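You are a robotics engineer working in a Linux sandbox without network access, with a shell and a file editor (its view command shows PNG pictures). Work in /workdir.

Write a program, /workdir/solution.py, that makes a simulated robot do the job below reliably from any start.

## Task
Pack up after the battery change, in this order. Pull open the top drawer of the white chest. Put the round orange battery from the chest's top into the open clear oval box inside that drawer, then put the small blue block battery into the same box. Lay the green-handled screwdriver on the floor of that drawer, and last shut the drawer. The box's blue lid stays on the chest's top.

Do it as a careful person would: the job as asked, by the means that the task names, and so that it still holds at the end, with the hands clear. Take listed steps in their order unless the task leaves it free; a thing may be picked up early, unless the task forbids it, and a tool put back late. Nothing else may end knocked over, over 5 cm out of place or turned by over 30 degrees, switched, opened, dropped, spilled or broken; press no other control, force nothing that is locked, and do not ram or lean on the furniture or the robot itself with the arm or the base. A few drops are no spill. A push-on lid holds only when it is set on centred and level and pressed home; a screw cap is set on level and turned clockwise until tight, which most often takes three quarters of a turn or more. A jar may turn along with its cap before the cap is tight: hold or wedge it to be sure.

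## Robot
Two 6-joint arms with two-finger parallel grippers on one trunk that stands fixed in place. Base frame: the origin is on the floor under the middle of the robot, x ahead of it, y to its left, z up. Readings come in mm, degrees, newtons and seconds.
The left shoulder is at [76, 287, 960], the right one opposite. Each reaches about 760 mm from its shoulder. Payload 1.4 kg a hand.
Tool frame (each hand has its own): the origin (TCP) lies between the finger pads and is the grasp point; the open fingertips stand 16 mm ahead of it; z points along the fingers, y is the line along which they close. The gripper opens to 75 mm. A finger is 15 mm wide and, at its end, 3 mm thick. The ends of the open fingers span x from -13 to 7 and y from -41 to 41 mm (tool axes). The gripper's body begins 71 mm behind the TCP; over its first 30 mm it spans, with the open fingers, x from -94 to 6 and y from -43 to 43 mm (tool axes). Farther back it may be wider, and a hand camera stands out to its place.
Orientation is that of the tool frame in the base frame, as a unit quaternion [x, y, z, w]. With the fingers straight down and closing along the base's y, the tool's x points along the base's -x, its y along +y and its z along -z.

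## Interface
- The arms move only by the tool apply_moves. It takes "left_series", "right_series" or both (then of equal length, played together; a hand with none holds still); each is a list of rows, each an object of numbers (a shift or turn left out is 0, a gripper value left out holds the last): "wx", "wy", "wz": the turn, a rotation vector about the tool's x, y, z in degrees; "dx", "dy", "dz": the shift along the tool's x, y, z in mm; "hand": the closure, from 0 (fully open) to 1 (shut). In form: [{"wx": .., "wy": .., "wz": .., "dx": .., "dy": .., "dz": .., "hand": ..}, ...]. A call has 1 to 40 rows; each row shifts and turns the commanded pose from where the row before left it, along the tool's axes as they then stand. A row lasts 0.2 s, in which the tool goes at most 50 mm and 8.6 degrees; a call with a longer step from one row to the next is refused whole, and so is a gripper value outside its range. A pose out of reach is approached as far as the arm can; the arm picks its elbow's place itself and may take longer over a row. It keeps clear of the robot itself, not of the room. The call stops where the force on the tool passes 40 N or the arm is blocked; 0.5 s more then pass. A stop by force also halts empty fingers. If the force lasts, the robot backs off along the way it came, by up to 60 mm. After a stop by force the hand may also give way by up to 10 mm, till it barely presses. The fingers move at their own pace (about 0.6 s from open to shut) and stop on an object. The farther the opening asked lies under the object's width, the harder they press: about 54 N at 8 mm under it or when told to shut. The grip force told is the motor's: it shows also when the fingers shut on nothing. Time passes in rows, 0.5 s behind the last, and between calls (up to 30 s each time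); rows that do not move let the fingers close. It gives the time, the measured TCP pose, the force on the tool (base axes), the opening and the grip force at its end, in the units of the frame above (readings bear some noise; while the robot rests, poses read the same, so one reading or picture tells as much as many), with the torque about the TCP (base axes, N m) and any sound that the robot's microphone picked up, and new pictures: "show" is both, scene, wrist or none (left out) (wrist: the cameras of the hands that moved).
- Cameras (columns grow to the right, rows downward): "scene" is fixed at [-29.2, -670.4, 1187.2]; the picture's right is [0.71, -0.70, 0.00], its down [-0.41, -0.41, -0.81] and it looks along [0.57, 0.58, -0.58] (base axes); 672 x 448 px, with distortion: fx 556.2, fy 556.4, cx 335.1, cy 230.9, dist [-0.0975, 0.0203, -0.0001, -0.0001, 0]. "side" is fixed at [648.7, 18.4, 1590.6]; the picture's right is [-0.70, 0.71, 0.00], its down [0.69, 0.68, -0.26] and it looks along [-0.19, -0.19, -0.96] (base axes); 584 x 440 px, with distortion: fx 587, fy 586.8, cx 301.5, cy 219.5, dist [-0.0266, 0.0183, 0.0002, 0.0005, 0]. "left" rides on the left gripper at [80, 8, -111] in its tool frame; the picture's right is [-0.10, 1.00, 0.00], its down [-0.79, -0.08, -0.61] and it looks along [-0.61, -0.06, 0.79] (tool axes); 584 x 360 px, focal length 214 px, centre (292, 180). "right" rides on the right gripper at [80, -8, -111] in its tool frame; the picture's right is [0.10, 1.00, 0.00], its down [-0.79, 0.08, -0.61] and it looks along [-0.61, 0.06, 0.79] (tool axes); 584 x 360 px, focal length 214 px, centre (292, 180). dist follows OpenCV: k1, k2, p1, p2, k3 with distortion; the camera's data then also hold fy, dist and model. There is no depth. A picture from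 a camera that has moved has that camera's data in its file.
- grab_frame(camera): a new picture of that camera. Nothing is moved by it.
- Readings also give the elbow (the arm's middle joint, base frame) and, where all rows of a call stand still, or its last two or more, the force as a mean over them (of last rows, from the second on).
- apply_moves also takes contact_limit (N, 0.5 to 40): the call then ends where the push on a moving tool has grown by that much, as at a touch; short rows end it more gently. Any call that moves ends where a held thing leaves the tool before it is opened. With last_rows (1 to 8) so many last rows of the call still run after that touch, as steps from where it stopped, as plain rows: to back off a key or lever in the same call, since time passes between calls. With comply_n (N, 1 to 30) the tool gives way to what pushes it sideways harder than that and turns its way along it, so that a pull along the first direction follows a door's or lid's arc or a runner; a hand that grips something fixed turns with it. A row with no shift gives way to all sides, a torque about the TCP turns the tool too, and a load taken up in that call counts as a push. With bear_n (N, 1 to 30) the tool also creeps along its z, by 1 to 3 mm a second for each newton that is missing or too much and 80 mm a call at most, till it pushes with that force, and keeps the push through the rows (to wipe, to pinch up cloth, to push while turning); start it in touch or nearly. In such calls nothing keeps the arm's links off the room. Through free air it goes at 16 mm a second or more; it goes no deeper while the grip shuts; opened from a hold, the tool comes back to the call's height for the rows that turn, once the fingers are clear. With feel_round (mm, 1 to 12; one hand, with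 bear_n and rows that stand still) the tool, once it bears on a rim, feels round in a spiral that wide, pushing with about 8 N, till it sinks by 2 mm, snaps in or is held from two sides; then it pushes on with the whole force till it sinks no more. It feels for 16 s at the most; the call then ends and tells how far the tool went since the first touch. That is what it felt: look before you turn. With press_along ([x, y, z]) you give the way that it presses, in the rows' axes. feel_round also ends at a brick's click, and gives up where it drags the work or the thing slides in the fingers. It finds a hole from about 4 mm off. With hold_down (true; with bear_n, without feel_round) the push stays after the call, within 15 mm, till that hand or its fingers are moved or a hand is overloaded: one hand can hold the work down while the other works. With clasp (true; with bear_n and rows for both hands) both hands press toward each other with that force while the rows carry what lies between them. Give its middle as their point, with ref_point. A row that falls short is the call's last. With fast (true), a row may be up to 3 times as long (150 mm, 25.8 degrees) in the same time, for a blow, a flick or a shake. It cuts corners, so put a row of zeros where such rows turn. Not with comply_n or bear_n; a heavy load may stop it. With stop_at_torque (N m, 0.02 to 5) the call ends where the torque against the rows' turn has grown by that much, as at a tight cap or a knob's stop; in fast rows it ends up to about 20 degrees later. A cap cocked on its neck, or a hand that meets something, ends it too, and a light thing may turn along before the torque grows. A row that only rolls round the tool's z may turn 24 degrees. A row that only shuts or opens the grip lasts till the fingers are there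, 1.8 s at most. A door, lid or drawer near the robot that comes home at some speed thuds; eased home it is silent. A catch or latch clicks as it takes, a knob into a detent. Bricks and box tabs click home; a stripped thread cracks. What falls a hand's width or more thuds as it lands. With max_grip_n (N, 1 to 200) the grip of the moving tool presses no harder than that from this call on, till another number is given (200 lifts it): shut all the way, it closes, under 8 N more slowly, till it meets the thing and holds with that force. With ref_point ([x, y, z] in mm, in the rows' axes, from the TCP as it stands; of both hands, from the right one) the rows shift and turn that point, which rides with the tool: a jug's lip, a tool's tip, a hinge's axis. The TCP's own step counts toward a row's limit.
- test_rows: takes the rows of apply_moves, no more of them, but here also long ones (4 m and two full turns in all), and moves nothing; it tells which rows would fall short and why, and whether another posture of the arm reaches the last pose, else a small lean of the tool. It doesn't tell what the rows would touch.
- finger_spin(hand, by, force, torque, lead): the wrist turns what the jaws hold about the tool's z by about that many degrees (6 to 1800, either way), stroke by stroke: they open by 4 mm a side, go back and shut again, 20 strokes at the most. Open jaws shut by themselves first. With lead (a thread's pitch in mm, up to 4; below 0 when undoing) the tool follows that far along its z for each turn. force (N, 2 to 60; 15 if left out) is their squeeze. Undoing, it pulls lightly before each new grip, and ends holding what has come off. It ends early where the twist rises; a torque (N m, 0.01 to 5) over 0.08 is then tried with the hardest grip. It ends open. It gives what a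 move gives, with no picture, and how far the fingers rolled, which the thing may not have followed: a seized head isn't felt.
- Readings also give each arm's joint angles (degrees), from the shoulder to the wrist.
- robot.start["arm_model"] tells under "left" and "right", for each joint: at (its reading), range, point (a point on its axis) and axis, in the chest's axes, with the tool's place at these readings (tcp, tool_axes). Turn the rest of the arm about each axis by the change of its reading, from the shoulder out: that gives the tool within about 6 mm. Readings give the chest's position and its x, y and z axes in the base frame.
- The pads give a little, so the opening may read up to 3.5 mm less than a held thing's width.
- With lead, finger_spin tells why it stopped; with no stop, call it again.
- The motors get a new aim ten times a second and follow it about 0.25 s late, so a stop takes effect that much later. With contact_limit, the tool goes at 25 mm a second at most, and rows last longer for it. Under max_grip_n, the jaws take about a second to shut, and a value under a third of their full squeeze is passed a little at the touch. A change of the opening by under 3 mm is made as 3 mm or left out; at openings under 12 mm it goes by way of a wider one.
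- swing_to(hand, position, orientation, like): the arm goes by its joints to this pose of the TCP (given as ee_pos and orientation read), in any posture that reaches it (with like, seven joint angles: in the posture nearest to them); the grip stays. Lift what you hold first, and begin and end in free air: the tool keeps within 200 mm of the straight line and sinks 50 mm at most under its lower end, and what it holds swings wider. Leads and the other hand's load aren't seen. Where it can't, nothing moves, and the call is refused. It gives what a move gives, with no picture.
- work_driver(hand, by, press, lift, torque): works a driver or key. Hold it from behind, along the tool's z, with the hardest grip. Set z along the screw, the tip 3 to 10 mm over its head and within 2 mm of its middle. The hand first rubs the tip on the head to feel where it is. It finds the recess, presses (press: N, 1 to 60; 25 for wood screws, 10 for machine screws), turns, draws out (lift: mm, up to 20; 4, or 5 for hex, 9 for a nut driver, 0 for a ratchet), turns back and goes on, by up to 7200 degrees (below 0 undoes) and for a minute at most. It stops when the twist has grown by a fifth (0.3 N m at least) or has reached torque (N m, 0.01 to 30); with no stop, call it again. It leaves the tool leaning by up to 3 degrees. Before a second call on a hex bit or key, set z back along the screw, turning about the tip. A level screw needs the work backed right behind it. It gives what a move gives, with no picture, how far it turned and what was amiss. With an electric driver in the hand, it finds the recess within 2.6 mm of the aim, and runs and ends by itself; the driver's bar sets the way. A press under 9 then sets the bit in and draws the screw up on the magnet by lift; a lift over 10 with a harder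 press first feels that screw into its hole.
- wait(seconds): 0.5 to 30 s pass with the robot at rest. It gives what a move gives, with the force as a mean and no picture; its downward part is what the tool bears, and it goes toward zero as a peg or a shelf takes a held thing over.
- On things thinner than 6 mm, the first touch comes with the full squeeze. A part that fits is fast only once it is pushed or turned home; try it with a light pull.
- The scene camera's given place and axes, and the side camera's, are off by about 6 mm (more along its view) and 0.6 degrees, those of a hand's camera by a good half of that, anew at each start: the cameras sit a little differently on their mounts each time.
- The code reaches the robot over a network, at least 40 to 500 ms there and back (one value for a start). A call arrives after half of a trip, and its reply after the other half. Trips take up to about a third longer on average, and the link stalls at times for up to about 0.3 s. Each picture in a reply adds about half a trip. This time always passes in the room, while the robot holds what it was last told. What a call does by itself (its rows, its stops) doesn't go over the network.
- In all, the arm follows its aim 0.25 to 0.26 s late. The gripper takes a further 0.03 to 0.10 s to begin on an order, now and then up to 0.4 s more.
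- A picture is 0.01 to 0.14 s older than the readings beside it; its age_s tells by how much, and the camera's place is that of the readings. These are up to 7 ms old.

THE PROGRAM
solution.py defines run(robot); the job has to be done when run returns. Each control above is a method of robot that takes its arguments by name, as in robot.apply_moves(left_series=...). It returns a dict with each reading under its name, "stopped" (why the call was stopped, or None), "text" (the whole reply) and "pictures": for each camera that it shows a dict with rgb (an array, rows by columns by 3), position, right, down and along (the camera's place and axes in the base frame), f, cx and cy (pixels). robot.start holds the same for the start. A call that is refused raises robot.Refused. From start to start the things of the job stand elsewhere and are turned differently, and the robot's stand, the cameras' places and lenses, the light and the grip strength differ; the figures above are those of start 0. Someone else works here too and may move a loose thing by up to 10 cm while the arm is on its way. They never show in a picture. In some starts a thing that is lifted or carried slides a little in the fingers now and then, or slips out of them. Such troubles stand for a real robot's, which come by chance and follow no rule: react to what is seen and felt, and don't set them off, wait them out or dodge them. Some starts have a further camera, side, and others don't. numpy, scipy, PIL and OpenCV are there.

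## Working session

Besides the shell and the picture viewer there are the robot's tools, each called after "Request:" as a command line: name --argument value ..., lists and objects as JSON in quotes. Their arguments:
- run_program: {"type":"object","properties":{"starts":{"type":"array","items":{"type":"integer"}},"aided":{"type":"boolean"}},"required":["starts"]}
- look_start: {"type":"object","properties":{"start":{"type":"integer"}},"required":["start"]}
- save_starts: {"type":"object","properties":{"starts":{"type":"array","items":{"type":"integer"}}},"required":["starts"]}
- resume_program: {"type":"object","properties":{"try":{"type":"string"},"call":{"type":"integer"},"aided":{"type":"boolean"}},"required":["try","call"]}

Start 0 reads:
t: 0.0
left_ee_pos: [328.5, 49.1, 844.0]
left_orientation: [0.003, 1.0, 0.006, -0.002]
left_wrist_force: [0.0, 1.2, 0.3]
left_torque: [0.02, 0.02, -0.03]
left_grip_width: 75.1
left_grip_force: 0.0
left_joint angles: [39.0, 34.5, 0.0, 91.1, 55.2, 90.4, 38.7]
left_elbow: [192.0, 193.0, 1177.8]
right_ee_pos: [359.8, -287.5, 864.9]
right_orientation: [0.0, 1.0, 0.003, 0.004]
right_wrist_force: [-0.1, -0.6, -0.1]
right_torque: [0.03, 0.01, -0.02]
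right_grip_width: 75.1
right_grip_force: 0.1
right_joint angles: [1.9, 20.3, 0.0, 107.4, 51.9, 89.6, 1.9]
right_elbow: [172.1, -295.9, 1208.0]
chest position: [0.1, 0.1, 959.9]
chest axes: [[1.0, 0.0, 0.0], [0.0, 1.0, 0.0], [0.0, 0.0, 1.0]]
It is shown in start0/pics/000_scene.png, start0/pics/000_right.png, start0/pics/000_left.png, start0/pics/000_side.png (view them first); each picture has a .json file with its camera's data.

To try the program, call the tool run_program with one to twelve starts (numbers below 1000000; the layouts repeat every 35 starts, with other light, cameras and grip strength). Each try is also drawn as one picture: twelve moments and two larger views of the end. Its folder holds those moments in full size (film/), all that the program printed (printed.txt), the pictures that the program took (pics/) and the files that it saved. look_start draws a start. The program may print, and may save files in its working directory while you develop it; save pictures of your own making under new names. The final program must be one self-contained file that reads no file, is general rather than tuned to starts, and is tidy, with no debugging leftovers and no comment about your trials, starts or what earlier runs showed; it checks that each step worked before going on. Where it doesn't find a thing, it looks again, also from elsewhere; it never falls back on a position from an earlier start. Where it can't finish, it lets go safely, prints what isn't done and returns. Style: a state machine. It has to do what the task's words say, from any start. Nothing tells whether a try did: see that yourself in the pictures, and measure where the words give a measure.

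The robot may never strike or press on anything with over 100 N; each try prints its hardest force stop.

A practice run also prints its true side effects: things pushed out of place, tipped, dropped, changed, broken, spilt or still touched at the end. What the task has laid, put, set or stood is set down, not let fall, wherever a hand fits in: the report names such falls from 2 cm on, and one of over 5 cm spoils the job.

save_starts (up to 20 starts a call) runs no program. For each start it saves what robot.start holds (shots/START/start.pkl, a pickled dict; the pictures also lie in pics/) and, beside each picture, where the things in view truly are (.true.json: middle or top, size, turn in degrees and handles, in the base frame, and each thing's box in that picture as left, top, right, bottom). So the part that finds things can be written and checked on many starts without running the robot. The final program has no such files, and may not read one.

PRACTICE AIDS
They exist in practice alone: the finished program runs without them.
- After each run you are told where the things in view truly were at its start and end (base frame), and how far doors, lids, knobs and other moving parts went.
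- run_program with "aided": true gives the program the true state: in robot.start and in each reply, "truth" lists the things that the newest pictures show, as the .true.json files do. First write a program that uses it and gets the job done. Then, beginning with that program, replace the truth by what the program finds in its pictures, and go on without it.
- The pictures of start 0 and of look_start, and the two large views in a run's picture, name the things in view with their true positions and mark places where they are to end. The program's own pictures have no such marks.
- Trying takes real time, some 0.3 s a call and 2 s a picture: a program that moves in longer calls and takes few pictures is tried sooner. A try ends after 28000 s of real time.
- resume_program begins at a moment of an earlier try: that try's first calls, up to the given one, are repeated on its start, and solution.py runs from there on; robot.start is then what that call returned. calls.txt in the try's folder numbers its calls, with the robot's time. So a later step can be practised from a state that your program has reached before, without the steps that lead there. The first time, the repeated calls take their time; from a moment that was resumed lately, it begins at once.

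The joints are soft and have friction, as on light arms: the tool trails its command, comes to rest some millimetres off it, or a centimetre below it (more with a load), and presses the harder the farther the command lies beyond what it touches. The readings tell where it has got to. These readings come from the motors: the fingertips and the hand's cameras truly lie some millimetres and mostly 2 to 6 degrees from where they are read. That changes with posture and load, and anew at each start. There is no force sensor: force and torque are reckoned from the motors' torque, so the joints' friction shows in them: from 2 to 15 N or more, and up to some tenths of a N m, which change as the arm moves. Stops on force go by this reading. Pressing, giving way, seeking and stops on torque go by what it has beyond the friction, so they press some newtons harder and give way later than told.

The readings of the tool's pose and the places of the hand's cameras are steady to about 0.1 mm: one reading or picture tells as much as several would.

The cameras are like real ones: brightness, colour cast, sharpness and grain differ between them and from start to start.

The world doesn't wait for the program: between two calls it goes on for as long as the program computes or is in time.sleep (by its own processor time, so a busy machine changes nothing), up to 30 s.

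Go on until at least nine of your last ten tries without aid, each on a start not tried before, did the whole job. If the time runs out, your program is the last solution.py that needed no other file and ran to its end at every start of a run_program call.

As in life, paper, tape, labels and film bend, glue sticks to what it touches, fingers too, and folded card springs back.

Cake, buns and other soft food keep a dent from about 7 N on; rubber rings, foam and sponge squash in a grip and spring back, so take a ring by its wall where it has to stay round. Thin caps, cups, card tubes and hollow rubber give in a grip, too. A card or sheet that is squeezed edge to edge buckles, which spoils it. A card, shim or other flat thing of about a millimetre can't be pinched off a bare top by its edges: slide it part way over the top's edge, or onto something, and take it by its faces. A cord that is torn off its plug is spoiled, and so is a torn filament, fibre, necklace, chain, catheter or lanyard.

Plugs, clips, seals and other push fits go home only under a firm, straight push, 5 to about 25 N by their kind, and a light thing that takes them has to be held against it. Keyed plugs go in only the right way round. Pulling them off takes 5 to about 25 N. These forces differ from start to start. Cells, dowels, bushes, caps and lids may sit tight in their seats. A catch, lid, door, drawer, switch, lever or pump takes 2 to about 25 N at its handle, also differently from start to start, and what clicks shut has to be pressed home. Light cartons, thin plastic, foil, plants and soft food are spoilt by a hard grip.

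```bash
cd /workdir; ls -laR . | head -50; cat start0/pics/*.json; nproc; free -g; python3 -c "import cv2, scipy, numpy; print(cv2.__version__, scipy.__version__, numpy.__version__)"; pip list 2>/dev/null
```

```text
.:
total 16
drwxr-xr-x  4 agent agent 4096 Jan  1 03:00 .
drwxr-xr-x 22 root  root  4096 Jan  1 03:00 ..
drwxr-xr-x  2 agent agent 4096 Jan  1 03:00 pics
drwxr-xr-x  3 agent agent 4096 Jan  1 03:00 start0

./pics:
total 8
drwxr-xr-x 2 agent agent 4096 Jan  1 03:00 .
drwxr-xr-x 4 agent agent 4096 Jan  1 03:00 ..

./start0:
total 12
drwxr-xr-x 3 agent agent 4096 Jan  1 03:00 .
drwxr-xr-x 4 agent agent 4096 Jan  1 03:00 ..
drwxr-xr-x 2 agent agent 4096 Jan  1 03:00 pics

./start0/pics:
total 1328
drwxr-xr-x 2 agent agent   4096 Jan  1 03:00 .
drwxr-xr-x 3 agent agent   4096 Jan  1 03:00 ..
-rw-r--r-- 1 agent agent    195 Jan  1  1970 000_left.json
-rw-r--r-- 1 agent agent 292526 Jan  1  1970 000_left.png
-rw-r--r-- 1 agent agent    195 Jan  1  1970 000_right.json
-rw-r--r-- 1 agent agent 250750 Jan  1  1970 000_right.png
-rw-r--r-- 1 agent agent    277 Jan  1  1970 000_scene.json
-rw-r--r-- 1 agent agent 419717 Jan  1  1970 000_scene.png
-rw-r--r-- 1 agent agent    273 Jan  1  1970 000_side.json
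-rw-r--r-- 1 agent agent 362102 Jan  1  1970 000_side.png
{"position": [248.1, 56.1, 954.7], "right": [0.1032, 0.9946, 0.0116], "down": [0.7894, -0.0889, 0.6074], "along": [0.6052, -0.0536, -0.7942], "f": 213.5, "cx": 292.0, "cy": 180.0, "age_s": 0.026}{"position": [279.3, -296.0, 976.1], "right": [-0.0974, 0.9952, 0.0057], "down": [0.783, 0.0731, 0.6177], "along": [0.6143, 0.0647, -0.7864], "f": 213.5, "cx": 292.0, "cy": 180.0, "age_s": 0.049}{"position": [-29.2, -670.4, 1187.2], "right": [0.7106, -0.7036, 0.0], "down": [-0.4103, -0.4144, -0.8123], "along": [0.5716, 0.5773, -0.5832], "f": 556.2, "cx": 335.1, "cy": 230.9, "fy": 556.4, "dist": [-0.0975, 0.0203, -0.0001, -0.0001, 0], "model": "radial", "age_s": 0.036}{"position": [648.7, 18.4, 1590.6], "right": [-0.7017, 0.7125, 0.0], "down": [0.6872, 0.6768, -0.2641], "along": [-0.1882, -0.1853, -0.9645], "f": 587.0, "cx": 301.5, "cy": 219.5, "fy": 586.8, "dist": [-0.0266, 0.0183, 0.0002, 0.0005, 0], "model": "radial", "age_s": 0.041}2
               total        used        free      shared  buff/cache   available
Mem:               3           0           3           0           0           3
Swap:              0           0           0
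4.12.0 1.16.1 2.3.5
```

View /workdir/start0/pics/000_scene.png

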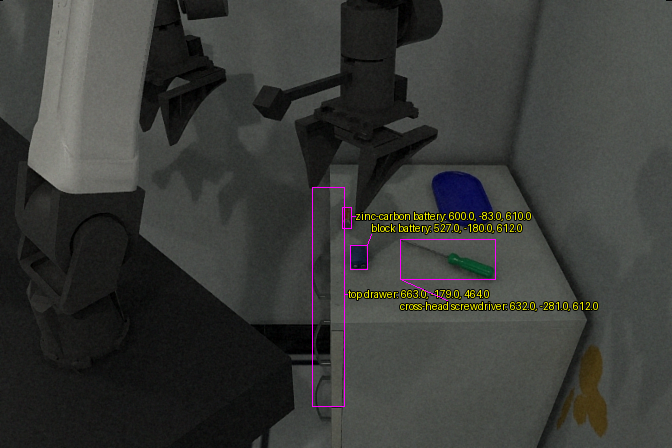

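View /workdir/start0/pics/000_right.png

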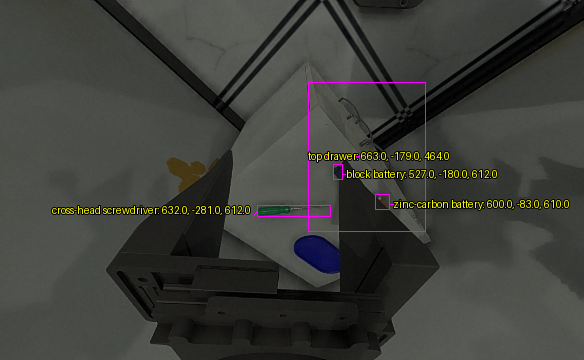

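View /workdir/start0/pics/000_left.png

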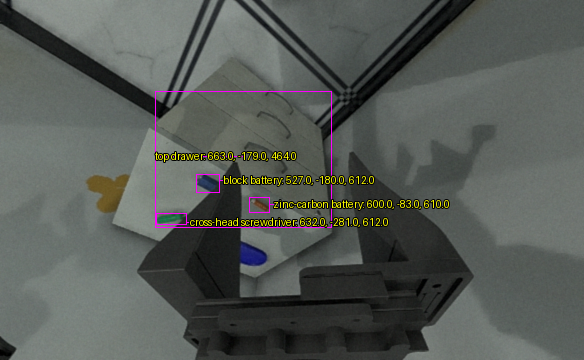

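View /workdir/start0/pics/000_side.png

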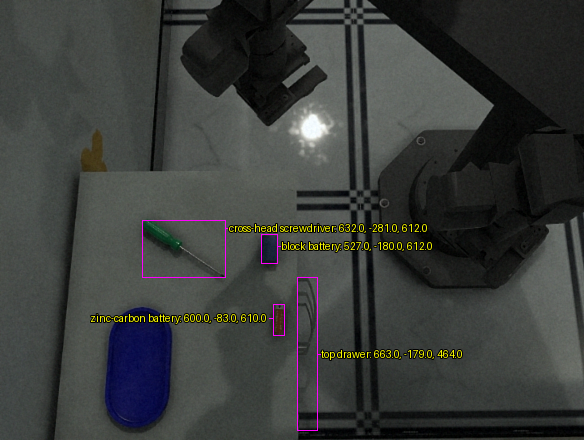

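Request:
save_starts --starts '[0,1,2,3,4,5,6,7,8,9,10,11,12,13,14,15,16,17,18,19]'

```text
shots/0: start.pkl, pics/000_scene.true.json, pics/000_right.true.json, pics/000_left.true.json, pics/000_side.true.json
shots/1: start.pkl, pics/000_scene.true.json, pics/000_right.true.json, pics/000_left.true.json, pics/000_side.true.json
shots/2: start.pkl, pics/000_scene.true.json, pics/000_right.true.json, pics/000_left.true.json, pics/000_side.true.json
shots/3: start.pkl, pics/000_scene.true.json, pics/000_right.true.json, pics/000_left.true.json, pics/000_side.true.json
shots/4: start.pkl, pics/000_scene.true.json, pics/000_right.true.json, pics/000_left.true.json, pics/000_side.true.json
shots/5: start.pkl, pics/000_scene.true.json, pics/000_right.true.json, pics/000_left.true.json, pics/000_side.true.json
shots/6: start.pkl, pics/000_scene.true.json, pics/000_right.true.json, pics/000_left.true.json, pics/000_side.true.json
shots/7: start.pkl, pics/000_scene.true.json, pics/000_right.true.json, pics/000_left.true.json, pics/000_side.true.json
shots/8: start.pkl, pics/000_scene.true.json, pics/000_right.true.json, pics/000_left.true.json, pics/000_side.true.json
shots/9: start.pkl, pics/000_scene.true.json, pics/000_right.true.json, pics/000_left.true.json, pics/000_side.true.json
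shots/10: start.pkl, pics/000_scene.true.json, pics/000_right.true.json, pics/000_left.true.json, pics/000_side.true.json
shots/11: start.pkl, pics/000_scene.true.json, pics/000_right.true.json, pics/000_left.true.json, pics/000_side.true.json
shots/12: start.pkl, pics/000_scene.true.json, pics/000_right.true.json, pics/000_left.true.json, pics/000_side.true.json
shots/13: start.pkl, pics/000_scene.true.json, pics/000_right.true.json, pics/000_left.true.json, pics/000_side.true.json
shots/14: start.pkl, pics/000_scene.true.json, pics/000_right.true.json, pics/000_left.true.json, pics/000_side.true.json
shots/15: start.pkl, pics/000_scene.true.json, pics/000_right.true.json, pics/000_left.true.json, pics/000_side.true.json
shots/16: start.pkl, pics/000_scene.true.json, pics/000_right.true.json, pics/000_left.true.json, pics/000_side.true.json
shots/17: start.pkl, pics/000_scene.true.json, pics/000_right.true.json, pics/000_left.true.json, pics/000_side.true.json
shots/18: start.pkl, pics/000_scene.true.json, pics/000_right.true.json, pics/000_left.true.json, pics/000_side.true.json
shots/19: start.pkl, pics/000_scene.true.json, pics/000_right.true.json, pics/000_left.true.json, pics/000_side.true.json
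```

```bash
cd /workdir; ls shots/0 shots/0/pics; cat shots/0/pics/*.true.json; python3 -c "
import pickle
d=pickle.load(open('shots/0/start.pkl','rb'))
for k,v in d.items():
    if k=='pictures':
        for c,p in v.items(): print(c,{a:(b if a!='rgb' else b.shape) for a,b in p.items()})
    else: print(k,v)
"
```

```text
shots/0:
pics
start.pkl

shots/0/pics:
000_left.json
000_left.png
000_left.true.json
000_right.json
000_right.png
000_right.true.json
000_scene.json
000_scene.png
000_scene.true.json
000_side.json
000_side.png
000_side.true.json
{"time_s": 0.0, "things": [{"name": "top drawer", "centre": [663.0, -179.0, 464.0], "handles": [[537.0, -57.0, 492.0]], "moves": "slides", "axis": [-0.71, 0.71, 0.0], "now": 0.0, "shut_open": [0.0, 300.0], "box": [155, 91, 331, 227]}, {"name": "zinc-carbon battery", "centre": [600.0, -83.0, 610.0], "size": [50.0, 14.0, 14.0], "yaw": -139.0, "tilt": 0, "foot_top_z": [603.0, 617.0], "box": [249, 197, 269, 212]}, {"name": "block battery", "centre": [527.0, -180.0, 612.0], "size": [26.0, 18.0, 48.0], "yaw": -45.0, "tilt": 90, "foot_top_z": [603.0, 620.0], "box": [196, 174, 219, 192]}, {"name": "cross-head screwdriver", "centre": [632.0, -281.0, 612.0], "size": [170.0, 18.0, 18.0], "yaw": 101.0, "tilt": 0, "foot_top_z": [603.0, 621.0], "box": [156, 213, 186, 224]}]}{"time_s": 0.0, "things": [{"name": "top drawer", "centre": [663.0, -179.0, 464.0], "handles": [[537.0, -57.0, 492.0]], "moves": "slides", "axis": [-0.71, 0.71, 0.0], "now": 0.0, "shut_open": [0.0, 300.0], "box": [308, 82, 425, 231]}, {"name": "zinc-carbon battery", "centre": [600.0, -83.0, 610.0], "size": [50.0, 14.0, 14.0], "yaw": -139.0, "tilt": 0, "foot_top_z": [603.0, 617.0], "box": [375, 194, 389, 209]}, {"name": "block battery", "centre": [527.0, -180.0, 612.0],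 "size": [26.0, 18.0, 48.0], "yaw": -45.0, "tilt": 90, "foot_top_z": [603.0, 620.0], "box": [333, 164, 342, 179]}, {"name": "cross-head screwdriver", "centre": [632.0, -281.0, 612.0], "size": [170.0, 18.0, 18.0], "yaw": 101.0, "tilt": 0, "foot_top_z": [603.0, 621.0], "box": [257, 205, 330, 216]}]}{"time_s": 0.0, "things": [{"name": "top drawer", "centre": [663.0, -179.0, 464.0], "handles": [[537.0, -57.0, 492.0]], "moves": "slides", "axis": [-0.71, 0.71, 0.0], "now": 0.0, "shut_open": [0.0, 300.0], "box": [312, 187, 344, 406]}, {"name": "zinc-carbon battery", "centre": [600.0, -83.0, 610.0], "size": [50.0, 14.0, 14.0], "yaw": -139.0, "tilt": 0, "foot_top_z": [603.0, 617.0], "box": [342, 207, 351, 228]}, {"name": "block battery", "centre": [527.0, -180.0, 612.0], "size": [26.0, 18.0, 48.0], "yaw": -45.0, "tilt": 90, "foot_top_z": [603.0, 620.0], "box": [350, 245, 367, 269]}, {"name": "cross-head screwdriver", "centre": [632.0, -281.0, 612.0], "size": [170.0, 18.0, 18.0], "yaw": 101.0, "tilt": 0, "foot_top_z": [603.0, 621.0], "box": [400, 239, 495, 279]}]}{"time_s": 0.0, "things": [{"name": "top drawer", "centre": [663.0, -179.0, 464.0], "handles": [[537.0, -57.0, 492.0]], "moves": "slides", "axis": [-0.71, 0.71, 0.0], "now": 0.0, "shut_open": [0.0, 300.0], "box": [297, 277, 317, 430]}, {"name": "zinc-carbon battery", "centre": [600.0, -83.0, 610.0], "size": [50.0, 14.0, 14.0], "yaw": -139.0, "tilt": 0, "foot_top_z": [603.0, 617.0], "box": [273, 304, 284, 335]}, {"name": "block battery", "centre": [527.0, -180.0, 612.0], "size": [26.0, 18.0, 48.0], "yaw": -45.0, "tilt": 90, "foot_top_z": [603.0, 620.0], "box": [261, 234, 277, 263]}, {"name": "cross-head screwdriver", "centre": [632.0, -281.0, 612.0], "size": [170.0, 18.0, 18.0], "yaw": 101.0, "tilt": 0, "foot_top_z": [603.0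, 621.0], "box": [142, 220, 225, 277]}]}stopped None
text t: 0.0
left_ee_pos: [328.5, 49.1, 844.0]
left_orientation: [0.003, 1.0, 0.006, -0.002]
left_wrist_force: [0.0, 1.2, 0.3]
left_torque: [0.02, 0.02, -0.03]
left_grip_width: 75.1
left_grip_force: 0.0
left_joint angles: [39.0, 34.5, 0.0, 91.1, 55.2, 90.4, 38.7]
left_elbow: [192.0, 193.0, 1177.8]
right_ee_pos: [359.8, -287.5, 864.9]
right_orientation: [0.0, 1.0, 0.003, 0.004]
right_wrist_force: [-0.1, -0.6, -0.1]
right_torque: [0.03, 0.01, -0.02]
right_grip_width: 75.1
right_grip_force: 0.1
right_joint angles: [1.9, 20.3, 0.0, 107.4, 51.9, 89.6, 1.9]
right_elbow: [172.1, -295.9, 1208.0]
chest position: [0.1, 0.1, 959.9]
chest axes: [[1.0, 0.0, 0.0], [0.0, 1.0, 0.0], [0.0, 0.0, 1.0]]
t 0.0
left_ee_pos [328.5, 49.1, 844.0]
left_orientation [0.003, 1.0, 0.006, -0.002]
left_wrist_force [0.0, 1.2, 0.3]
left_torque [0.02, 0.02, -0.03]
left_grip_width 75.1
left_grip_force 0.0
left_joint angles [39.0, 34.5, 0.0, 91.1, 55.2, 90.4, 38.7]
left_elbow [192.0, 193.0, 1177.8]
right_ee_pos [359.8, -287.5, 864.9]
right_orientation [0.0, 1.0, 0.003, 0.004]
right_wrist_force [-0.1, -0.6, -0.1]
right_torque [0.03, 0.01, -0.02]
right_grip_width 75.1
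right_grip_force 0.1
right_joint angles [1.9, 20.3, 0.0, 107.4, 51.9, 89.6, 1.9]
right_elbow [172.1, -295.9, 1208.0]
chest position [0.1, 0.1, 959.9]
chest axes [[1.0, 0.0, 0.0], [0.0, 1.0, 0.0], [0.0, 0.0, 1.0]]
scene {'position': array([ -29.2, -670.4, 1187.2]), 'right': array([ 0.7106, -0.7036,  0.    ]), 'down': array([-0.4103, -0.4144, -0.8123]), 'along': array([ 0.5716,  0.5773, -0.5832]), 'f': 556.2, 'cx': 335.1, 'cy': 230.9, 'fy': 556.4, 'dist': array([-0.0975,  0.0203, -0.0001, -0.0001,  0.    ]), 'model': 'radial', 'age_s': 0.036, 'rgb': (448, 672, 3)}
right {'position': array([ 279.3, -296. ,  976.1]), 'right': array([-0.0974,  0.9952,  0.0057]), 'down': array([0.783 , 0.0731, 0.6177]), 'along': array([ 0.6143,  0.0647, -0.7864]), 'f': 213.5, 'cx': 292.0, 'cy': 180.0, 'age_s': 0.049, 'rgb': (360, 584, 3)}
left {'position': array([248.1,  56.1, 954.7]), 'right': array([0.1032, 0.9946, 0.0116]), 'down': array([ 0.7894, -0.0889,  0.6074]), 'along': array([ 0.6052, -0.0536, -0.7942]), 'f': 213.5, 'cx': 292.0, 'cy': 180.0, 'age_s': 0.026, 'rgb': (360, 584, 3)}
side {'position': array([ 648.7,   18.4, 1590.6]), 'right': array([-0.7017,  0.7125,  0.    ]), 'down': array([ 0.6872,  0.6768, -0.2641]), 'along': array([-0.1882, -0.1853, -0.9645]), 'f': 587.0, 'cx': 301.5, 'cy': 219.5, 'fy': 586.8, 'dist': array([-0.0266,  0.0183,  0.0002,  0.0005,  0.    ]), 'model': 'radial', 'age_s': 0.041, 'rgb': (440, 584, 3)}
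arm_model {'left': {'at': [38.98, 34.47, 0.0, 91.05, 55.16, 90.41, 38.7], 'range': [[-148.0, 173.0], [-88.0, 118.0], [0.0, 0.0], [2.0, 175.0], [-88.0, 88.0], [2.0, 178.0], [-118.0, 118.0]], 'point': [[60.0, 300.0, -40.9], [75.5, 287.4, 0.0], [75.5, 287.4, 0.0], [191.7, 193.4, 217.6], [373.8, 46.1, 124.1], [403.8, 21.8, 49.7], [373.0, 47.1, 14.8]], 'axis': [[0.0, 0.0, -1.0], [0.629, 0.7774, 0.0], [0.0, 0.0, 0.0], [0.629, 0.7774, 0.0], [0.629, 0.7774, 0.0], [0.7773, -0.629, -0.012], [0.0048, -0.0131, 0.9999]], 'slides': [False, False, False, False, False, False, False], 'tcp': [328.3, 49.0, -115.9], 'tool_axes': [[-1.0, 0.0049, 0.0049], [0.0049, 0.9999, 0.013], [-0.0048, 0.0131, -0.9999]]}, 'right': {'at': [1.9, 20.3, 0.0, 107.37, 51.94, 89.59, 1.88], 'range': [[-148.0, 173.0], [-88.0, 118.0], [0.0, 0.0], [2.0, 175.0], [-88.0, 88.0], [2.0, 178.0], [-118.0, 118.0]], 'point': [[60.0, -300.0, -40.9], [80.0, -299.3, 0.0], [80.0, -299.3, 0.0], [171.5, -296.3, 247.6], [402.0, -288.6, 145.4], [442.0, -287.3, 71.6], [402.7, -288.4, 36.1]], 'axis': [[0.0, 0.0, 1.0], [-0.0332, 0.9995, 0.0], [0.0, 0.0, 0.0], [-0.0332, 0.9995, 0.0], [-0.0332, 0.9995, 0.0], [-0.9994, -0.0332, -0.0068], [0.0065, 0.0074, -1.0]], 'slides': [False, False, False, False, False, False, False], 'tcp': [359.6, -287.4, -95.2], 'tool_axes': [[-1.0, -0.0003, -0.0065], [-0.0004, 1.0, 0.0074], [0.0065, 0.0074, -1.0]]}}
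```

Request:
save_starts --starts '[20,21,22,23,24,25,26,27,28,29,30,31,32,33,34,35,36,37,38,39]'

```text
shots/20: start.pkl, pics/000_scene.true.json, pics/000_right.true.json, pics/000_left.true.json, pics/000_side.true.json
shots/21: start.pkl, pics/000_scene.true.json, pics/000_right.true.json, pics/000_left.true.json, pics/000_side.true.json
shots/22: start.pkl, pics/000_scene.true.json, pics/000_right.true.json, pics/000_left.true.json, pics/000_side.true.json
shots/23: start.pkl, pics/000_scene.true.json, pics/000_right.true.json, pics/000_left.true.json, pics/000_side.true.json
shots/24: start.pkl, pics/000_scene.true.json, pics/000_right.true.json, pics/000_left.true.json, pics/000_side.true.json
shots/25: start.pkl, pics/000_scene.true.json, pics/000_right.true.json, pics/000_left.true.json, pics/000_side.true.json
shots/26: start.pkl, pics/000_scene.true.json, pics/000_right.true.json, pics/000_left.true.json, pics/000_side.true.json
shots/27: start.pkl, pics/000_scene.true.json, pics/000_right.true.json, pics/000_left.true.json, pics/000_side.true.json
shots/28: start.pkl, pics/000_scene.true.json, pics/000_right.true.json, pics/000_left.true.json, pics/000_side.true.json
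shots/29: start.pkl, pics/000_scene.true.json, pics/000_right.true.json, pics/000_left.true.json, pics/000_side.true.json
shots/30: start.pkl, pics/000_scene.true.json, pics/000_right.true.json, pics/000_left.true.json, pics/000_side.true.json
shots/31: start.pkl, pics/000_scene.true.json, pics/000_right.true.json, pics/000_left.true.json, pics/000_side.true.json
shots/32: start.pkl, pics/000_scene.true.json, pics/000_right.true.json, pics/000_left.true.json, pics/000_side.true.json
shots/33: start.pkl, pics/000_scene.true.json, pics/000_right.true.json, pics/000_left.true.json, pics/000_side.true.json
shots/34: start.pkl, pics/000_scene.true.json, pics/000_right.true.json, pics/000_left.true.json, pics/000_side.true.json
shots/35: start.pkl, pics/000_scene.true.json, pics/000_right.true.json, pics/000_left.true.json, pics/000_side.true.json
shots/36: start.pkl, pics/000_scene.true.json, pics/000_right.true.json, pics/000_left.true.json, pics/000_side.true.json
shots/37: start.pkl, pics/000_scene.true.json, pics/000_right.true.json, pics/000_left.true.json, pics/000_side.true.json
shots/38: start.pkl, pics/000_scene.true.json, pics/000_right.true.json, pics/000_left.true.json, pics/000_side.true.json
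shots/39: start.pkl, pics/000_scene.true.json, pics/000_right.true.json, pics/000_left.true.json, pics/000_side.true.json
```

```bash
cd /workdir; cat > summ.py <<'E'
import pickle,json,glob,numpy as np,os
for s in sorted(int(x) for x in os.listdir('shots')):
    d=pickle.load(open(f'shots/{s}/start.pkl','rb'))
    T={}
    for f in glob.glob(f'shots/{s}/pics/*.true.json'):
        for t in json.load(open(f))['things']: T[t['name']]=t
    o=f"{s:2d} "
    for n,t in sorted(T.items()):
        if n=='top drawer':
            o+=f" | D {t['centre']} h{t['handles'][0]} a{np.degrees(np.arctan2(t['axis'][1],t['axis'][0])):.0f} {t['now']} {t['shut_open']}"
        else: o+=f" | {n[:5]} {[int(x) for x in t['centre']]} {int(t['yaw'])} {t['tilt']}"
    print(o, list(d['pictures']))
E
python3 summ.py
```

```text
 0  | block [527, -180, 612] -45 90 | cross [632, -281, 612] 101 0 | D [663.0, -179.0, 464.0] h[537.0, -57.0, 492.0] a135 0.0 [0.0, 300.0] | zinc- [600, -83, 610] -139 0 ['scene', 'right', 'left', 'side']
 1  | block [492, -144, 612] -45 90 | cross [534, -219, 612] 80 0 | D [628.0, -144.0, 464.0] h[502.0, -22.0, 492.0] a135 0.0 [0.0, 300.0] | zinc- [684, -106, 610] 14 0 ['scene', 'right', 'left', 'side']
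 2  | block [563, -74, 612] -45 90 | cross [583, -229, 612] -35 0 | D [698.0, -73.0, 464.0] h[572.0, 49.0, 492.0] a135 0.0 [0.0, 300.0] | zinc- [713, 60, 610] -47 0 ['scene', 'right', 'left', 'side']
 3  | block [563, -144, 612] -45 90 | cross [651, -349, 612] -66 0 | D [698.0, -144.0, 464.0] h[572.0, -22.0, 492.0] a135 0.0 [0.0, 300.0] | zinc- [696, -109, 610] 162 0 ['scene', 'right', 'left', 'side']
 4  | block [296, -450, 612] -90 90 | blue  [490, -660, 608] -180 0 | cross [247, -567, 612] 177 0 | D [392.0, -545.0, 464.0] h[390.0, -370.0, 492.0] a90 0.0 [0.0, 300.0] | zinc- [368, -574, 610] -79 0 ['scene', 'right', 'left', 'side']
 5  | block [492, -74, 612] -45 90 | cross [541, -234, 612] 81 0 | D [628.0, -73.0, 464.0] h[502.0, 49.0, 492.0] a135 0.0 [0.0, 300.0] | zinc- [550, 0, 610] 58 0 ['scene', 'right', 'left', 'side']
 6  | block [563, -144, 612] -45 90 | cross [592, -307, 612] -84 0 | D [698.0, -144.0, 464.0] h[572.0, -22.0, 492.0] a135 0.0 [0.0, 300.0] | zinc- [706, -52, 610] -45 0 ['scene', 'right', 'left', 'side']
 7  | block [563, -144, 612] -45 90 | cross [548, -288, 612] -44 0 | D [698.0, -144.0, 464.0] h[572.0, -22.0, 492.0] a135 0.0 [0.0, 300.0] | zinc- [683, -4, 610] -176 0 ['scene', 'right', 'left', 'side']Traceback (most recent call last):
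  File "/workdir/summ.py", line 11, in <module>
    else: o+=f" | {n[:5]} {[int(x) for x in t['centre']]} {int(t['yaw'])} {t['tilt']}"
                                                               ~^^^^^^^
KeyError: 'yaw'
```

```bash
cd /workdir; sed -i "s/{int(t\['yaw'\])} {t\['tilt'\]}/{t.get('yaw')} {t.get('tilt')}/" summ.py; sed -i "s/, list(d\['pictures'\]))/, len(d['pictures']))/" summ.py; python3 summ.py; cat shots/4/pics/000_side.true.json; cat shots/8/pics/*.true.json | head -c 2500
```

```text
 0  | block [527, -180, 612] -45.0 90 | cross [632, -281, 612] 101.0 0 | D [663.0, -179.0, 464.0] h[537.0, -57.0, 492.0] a135 0.0 [0.0, 300.0] | zinc- [600, -83, 610] -139.0 0 4
 1  | block [492, -144, 612] -45.0 90 | cross [534, -219, 612] 80.0 0 | D [628.0, -144.0, 464.0] h[502.0, -22.0, 492.0] a135 0.0 [0.0, 300.0] | zinc- [684, -106, 610] 14.0 0 4
 2  | block [563, -74, 612] -45.0 90 | cross [583, -229, 612] -35.0 0 | D [698.0, -73.0, 464.0] h[572.0, 49.0, 492.0] a135 0.0 [0.0, 300.0] | zinc- [713, 60, 610] -47.0 0 4
 3  | block [563, -144, 612] -45.0 90 | cross [651, -349, 612] -66.0 0 | D [698.0, -144.0, 464.0] h[572.0, -22.0, 492.0] a135 0.0 [0.0, 300.0] | zinc- [696, -109, 610] 162.0 0 4
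 4  | block [296, -450, 612] -90.0 90 | blue  [490, -660, 608] -180.0 0 | cross [247, -567, 612] 177.0 0 | D [392.0, -545.0, 464.0] h[390.0, -370.0, 492.0] a90 0.0 [0.0, 300.0] | zinc- [368, -574, 610] -79.0 0 4
 5  | block [492, -74, 612] -45.0 90 | cross [541, -234, 612] 81.0 0 | D [628.0, -73.0, 464.0] h[502.0, 49.0, 492.0] a135 0.0 [0.0, 300.0] | zinc- [550, 0, 610] 58.0 0 4
 6  | block [563, -144, 612] -45.0 90 | cross [592, -307, 612] -84.0 0 | D [698.0, -144.0, 464.0] h[572.0, -22.0, 492.0] a135 0.0 [0.0, 300.0] | zinc- [706, -52, 610] -45.0 0 4
 7  | block [563, -144, 612] -45.0 90 | cross [548, -288, 612] -44.0 0 | D [698.0, -144.0, 464.0] h[572.0, -22.0, 492.0] a135 0.0 [0.0, 300.0] | zinc- [683, -4, 610] -176.0 0 4
 8  | block [563, -74, 612] -45.0 90 | cross [645, -124, 612] -152.0 0 | drawe [748, 146, 561] None None | D [698.0, -73.0, 464.0] h[572.0, 49.0, 492.0] a135 0.0 [0.0, 300.0] | zinc- [663, 53, 610] 65.0 0 4
 9  | block [396, -200, 612] -90.0 90 | blue  [590, -410, 608] -180.0 0 | cross [309, -380, 612] 68.0 0 | D [492.0, -295.0, 464.0] h[490.0, -120.0, 492.0] a90 0.0 [0.0, 300.0] | zinc- [445, -255, 610] 64.0 0 4
10  | block [396, -200, 612] -90.0 90 | blue  [590, -410, 608] 180.0 0 | cross [361, -418, 612] -68.0 0 | D [492.0, -296.0, 464.0] h[489.0, -120.0, 492.0] a90 0.0 [0.0, 300.0] | zinc- [498, -294, 610] -12.0 0 4
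11  | block [421, -144, 612] -45.0 90 | cross [486, -272, 612] -6.0 0 | D [557.0, -144.0, 464.0] h[431.0, -22.0, 492.0] a135 0.0 [0.0, 300.0] | zinc- [631, -79, 610] -6.0 0 4
12  | block [527, -109, 612] -45.0 90 | cross [652, -238, 612] 117.0 0 | D [663.0, -108.0, 464.0] h[537.0, 14.0, 492.0] a135 0.0 [0.0, 300.0] | zinc- [677, 49, 610] -125.0 0 4
13  | block [492, -144, 612] -45.0 90 | cross [566, -285, 612] 56.0 0 | drawe [678, 75, 561] None None | D [628.0, -144.0, 464.0] h[502.0, -22.0, 492.0] a135 0.0 [0.0, 300.0] | zinc- [684, -13, 610] 87.0 0 4
14  | block [527, -109, 612] -45.0 90 | cross [615, -203, 612] -174.0 0 | D [663.0, -108.0, 464.0] h[537.0, 14.0, 492.0] a135 0.0 [0.0, 300.0] | zinc- [639, 33, 610] -176.0 0 4
15  | block [492, -144, 612] -45.0 90 | cross [599, -257, 612] -157.0 0 | D [628.0, -144.0, 464.0] h[502.0, -22.0, 492.0] a135 0.0 [0.0, 300.0] | zinc- [534, -112, 610] -24.0 0 4
16  | block [296, -500, 612] -90.0 90 | blue  [490, -710, 608] -180.0 0 | cross [228, -712, 612] -60.0 0 | D [392.0, -595.0, 464.0] h[390.0, -420.0, 492.0] a90 0.0 [0.0, 300.0] | zinc- [505, -519, 610] 147.0 0 4
17  | block [421, -74, 612] -45.0 90 | blue  [707, -85, 608] -135.0 0 | cross [533, -185, 612] 33.0 0 | D [557.0, -73.0, 464.0] h[431.0, 49.0, 492.0] a135 0.0 [0.0, 300.0] | zinc- [587, -68, 610] -89.0 0 4
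18  | block [527, -180, 612] -45.0 90 | cross [583, -247, 612] 25.0 0 | D [663.0, -179.0, 464.0] h[537.0, -57.0, 492.0] a135 0.0 [0.0, 300.0] | zinc- [687, -51, 610] -69.0 0 4
19  | block [563, -144, 612] -45.0 90 | cross [699, -287, 612] -56.0 0 | D [698.0, -144.0, 464.0] h[572.0, -22.0, 492.0] a135 0.0 [0.0, 300.0] | zinc- [694, -149, 610] -53.0 0 4
20  | block [563, -144, 612] -45.0 90 | cross [596, -214, 612] 70.0 0 | D [698.0, -144.0, 464.0] h[572.0, -22.0, 492.0] a135 0.0 [0.0, 300.0] | zinc- [698, -59, 610] -33.0 0 4
21  | block [346, -250, 612] -90.0 90 | blue  [540, -460, 608] -180.0 0 | cross [388, -380, 612] 0.0 0 | D [442.0, -345.0, 464.0] h[440.0, -170.0, 492.0] a90 0.0 [0.0, 300.0] | zinc- [583, -279, 610] -133.0 0 4
22  | block [492, -144, 612] -45.0 90 | cross [589, -241, 612] -18.0 0 | drawe [678, 75, 561] None None | D [628.0, -144.0, 464.0] h[502.0, -22.0, 492.0] a135 0.0 [0.0, 300.0] | zinc- [698, -40, 610] 177.0 0 4
23  | block [492, 280, 612] -45.0 90 | cross [486, 172, 612] -118.0 0 | D [628.0, 281.0, 464.0] h[502.0, 403.0, 492.0] a135 0.0 [0.0, 300.0] | zinc- [614, 416, 610] -171.0 0 4
24  | block [492, -215, 612] -45.0 90 | cross [585, -335, 612] -30.0 0 | D [628.0, -214.0, 464.0] h[502.0, -92.0, 492.0] a135 0.0 [0.0, 300.0] | zinc- [655, -192, 610] 116.0 0 4
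25  | block [563, -74, 612] -45.0 90 | cross [535, -213, 612] -51.0 0 | D [698.0, -73.0, 464.0] h[572.0, 49.0, 492.0] a135 0.0 [0.0, 300.0] | zinc- [636, -149, 610] 159.0 0 4
26  | block [492, -144, 612] -45.0 90 | cross [614, -216, 612] -135.0 0 | D [628.0, -144.0, 464.0] h[502.0, -22.0, 492.0] a135 0.0 [0.0, 300.0] | zinc- [662, 21, 610] -109.0 0 4
27  | block [296, -450, 612] -90.0 90 | blue  [490, -660, 608] -180.0 0 | cross [219, -522, 612] -90.0 0 | D [392.0, -545.0, 464.0] h[390.0, -370.0, 492.0] a90 0.0 [0.0, 300.0] | zinc- [325, -506, 610] 127.0 0 4
28  | block [396, -200, 612] -90.0 90 | blue  [590, -410, 608] -180.0 0 | cross [394, -371, 612] 133.0 0 | D [492.0, -295.0, 464.0] h[490.0, -120.0, 492.0] a90 0.0 [0.0, 300.0] | zinc- [552, -199, 610] -179.0 0 4
29  | block [527, -180, 612] -45.0 90 | cross [637, -301, 612] 59.0 0 | D [663.0, -179.0, 464.0] h[537.0, -57.0, 492.0] a135 0.0 [0.0, 300.0] | zinc- [723, -64, 610] 30.0 0 4
30  | block [346, -350, 612] -90.0 90 | blue  [540, -560, 608] -180.0 0 | cross [296, -554, 612] 148.0 0 | drawe [632, -326, 561] None None | D [442.0, -445.0, 464.0] h[440.0, -270.0, 492.0] a90 0.0 [0.0, 300.0] | zinc- [516, -338, 610] 59.0 0 4
31  | block [527, -180, 612] -45.0 90 | cross [619, -369, 612] 2.0 0 | D [663.0, -179.0, 464.0] h[537.0, -57.0, 492.0] a135 0.0 [0.0, 300.0] | zinc- [698, -50, 610] 79.0 0 4
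32  | block [396, -300, 612] -90.0 90 | cross [369, -501, 612] 104.0 0 | D [492.0, -395.0, 464.0] h[490.0, -220.0, 492.0] a90 0.0 [0.0, 300.0] | zinc- [442, -391, 610] -163.0 0 4
33  | block [346, -500, 612] -90.0 90 | blue  [540, -710, 608] -180.0 0 | cross [283, -593, 612] -26.0 0 | D [442.0, -595.0, 464.0] h[440.0, -420.0, 492.0] a90 0.0 [0.0, 300.0] | zinc- [409, -484, 610] 163.0 0 4
34  | block [296, -550, 612] -90.0 90 | blue  [490, -760, 608] -180.0 0 | cross [191, -713, 612] 105.0 0 | D [392.0, -645.0, 464.0] h[390.0, -470.0, 492.0] a90 0.0 [0.0, 300.0] | zinc- [445, -609, 610] 71.0 0 4
35  | block [527, -180, 612] -45.0 90 | cross [632, -281, 612] 101.0 0 | D [663.0, -179.0, 464.0] h[537.0, -57.0, 492.0] a135 0.0 [0.0, 300.0] | zinc- [600, -83, 610] -139.0 0 4
36  | block [492, -144, 612] -45.0 90 | cross [534, -219, 612] 80.0 0 | D [628.0, -144.0, 464.0] h[502.0, -22.0, 492.0] a135 0.0 [0.0, 300.0] | zinc- [684, -106, 610] 14.0 0 4
37  | block [563, -74, 612] -45.0 90 | cross [583, -229, 612] -35.0 0 | D [698.0, -73.0, 464.0] h[572.0, 49.0, 492.0] a135 0.0 [0.0, 300.0] | zinc- [713, 60, 610] -47.0 0 4
38  | block [563, -144, 612] -45.0 90 | cross [651, -349, 612] -66.0 0 | D [698.0, -144.0, 464.0] h[572.0, -22.0, 492.0] a135 0.0 [0.0, 300.0] | zinc- [696, -109, 610] 162.0 0 4
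39  | block [296, -450, 612] -90.0 90 | blue  [490, -660, 608] -180.0 0 | cross [247, -567, 612] 177.0 0 | drawe [582, -426, 561] None None | D [392.0, -545.0, 464.0] h[390.0, -370.0, 492.0] a90 0.0 [0.0, 300.0] | zinc- [368, -574, 610] -79.0 0 4
{"time_s": 0.0, "things": [{"name": "top drawer", "centre": [392.0, -545.0, 464.0], "handles": [[390.0, -370.0, 492.0]], "moves": "slides", "axis": [0.0, 1.0, 0.0], "now": 0.0, "shut_open": [0.0, 300.0], "box": [322, 240, 367, 263]}, {"name": "zinc-carbon battery", "centre": [368.0, -574.0, 610.0], "size": [50.0, 14.0, 14.0], "yaw": -79.0, "tilt": 0, "foot_top_z": [603.0, 617.0], "box": [371, 308, 389, 330]}, {"name": "block battery", "centre": [296.0, -450.0, 612.0], "size": [26.0, 18.0, 48.0], "yaw": -90.0, "tilt": 90, "foot_top_z": [603.0, 620.0], "box": [314, 274, 337, 294]}, {"name": "cross-head screwdriver", "centre": [247.0, -567.0, 612.0], "size": [170.0, 18.0, 18.0], "yaw": 177.0, "tilt": 0, "foot_top_z": [603.0, 621.0], "box": [295, 322, 367, 358]}, {"name": "blue box lid", "centre": [490.0, -660.0, 608.0], "size": [186.0, 103.0, 11.0], "yaw": -180.0, "tilt": 0, "foot_top_z": [603.0, 614.0], "box": [406, 296, 488, 362]}]}{"time_s": 0.0, "things": [{"name": "top drawer", "centre": [698.0, -73.0, 464.0], "handles": [[572.0, 49.0, 492.0]], "moves": "slides", "axis": [-0.71, 0.71, 0.0], "now": 0.0, "shut_open": [0.0, 300.0], "box": [79, 94, 291, 226]}, {"name": "zinc-carbon battery", "centre": [663.0, 53.0, 610.0], "size": [50.0, 14.0, 14.0], "yaw": 65.0, "tilt": 0, "foot_top_z": [603.0, 617.0]}, {"name": "block battery", "centre": [563.0, -74.0, 612.0], "size": [26.0, 18.0, 48.0], "yaw": -45.0, "tilt": 90, "foot_top_z": [603.0, 620.0], "box": [132, 173, 162, 196]}, {"name": "cross-head screwdriver", "centre": [645.0, -124.0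, 612.0], "size": [170.0, 18.0, 18.0], "yaw": -152.0, "tilt": 0, "foot_top_z": [603.0, 621.0], "box": [106, 193, 177, 238]}, {"name": "drawer lock", "centre": [748.0, 146.0, 561.0], "moves": "turns", "axis": [0.71, -0.71, 0.0], "pivot": [730.0, 163.0, 561.0], "now": -0.0, "shut_open": [0.0, 90.0]}]}{"time_s": 0.0, "things": [{"name": "top drawer", "centre": [698.0, -73.0, 464.0], "handles": [[572.0, 49.0, 492.0]], "moves": "slides", "axis": [-0.71, 0.71, 0.0], "now": 0.0, "shut_open": [0.0, 300.0], "box": [303, 74, 402, 212]}, {"name": "zinc-carbon battery", "centre": [663.0, 53.0, 610.0], "size": [50.0, 14.0, 14.0], "yaw": 65.0, "tilt": 0, "foot_top_z": [603.0, 617.0]}, {"name": "block battery", "centre": [563.0, -74.0, 612.0], "size": [26.0, 18.0, 48.0], "yaw": -45.0, "tilt": 90, "foot_top_z": [603.0, 620.0], "box": [330, 166, 344, 190]}, {"name": "cross-head screwdriver", "centre": [645.0, -124.0, 612.0], "size": [170.0, 18.0, 18.0], "yaw": -152.0, "tilt": 0, "foot_top_z": [603.0, 621.0], "box": [295, 177, 324, 230]}, {"name": "drawer lock", "centre": [748.0, 146.0, 561.0], "moves": "turns", "axis": [0.71, -0.71, 0.0], "pivot": [730.0, 163.0, 561.0], "now": -0.0, "shut_open": [0.0, 90.0]}]}{"time_s": 0.0, "things": [{"name": "top drawer", "centre": [698.0, -73.0, 464.0], "handles": [[572.0, 49.0, 492.0]], "moves": "slides", "axis": [-0.71, 0.71, 0.0], "now": 0.0, "shut_open": [0.0, 300.0], "box": [195, 240, 391, 320]}, {"name": "zinc-carbon battery", "centre": [663.0, 53.0, 610.0], "size": [50.0, 14.0, 14.0], "yaw": 65.0, "tilt": 0, "foot_top_z": [603.0, 617.0], "box": [256, 233, 277, 244]}, {"name": "block battery", "centre": [563.0, -74.0, 612.0], "size": [26.0, 18.0, 48.0], "yaw": -45.0, "tilt": 90, "foot_top_z": [603.0, 620.0], "box": [320, 220, 341, 234]}, {"name":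 "cross-head screwdriver", "centre": [645.0, -124.0, 612.0], "size": [170.0, 18.0, 18.
```

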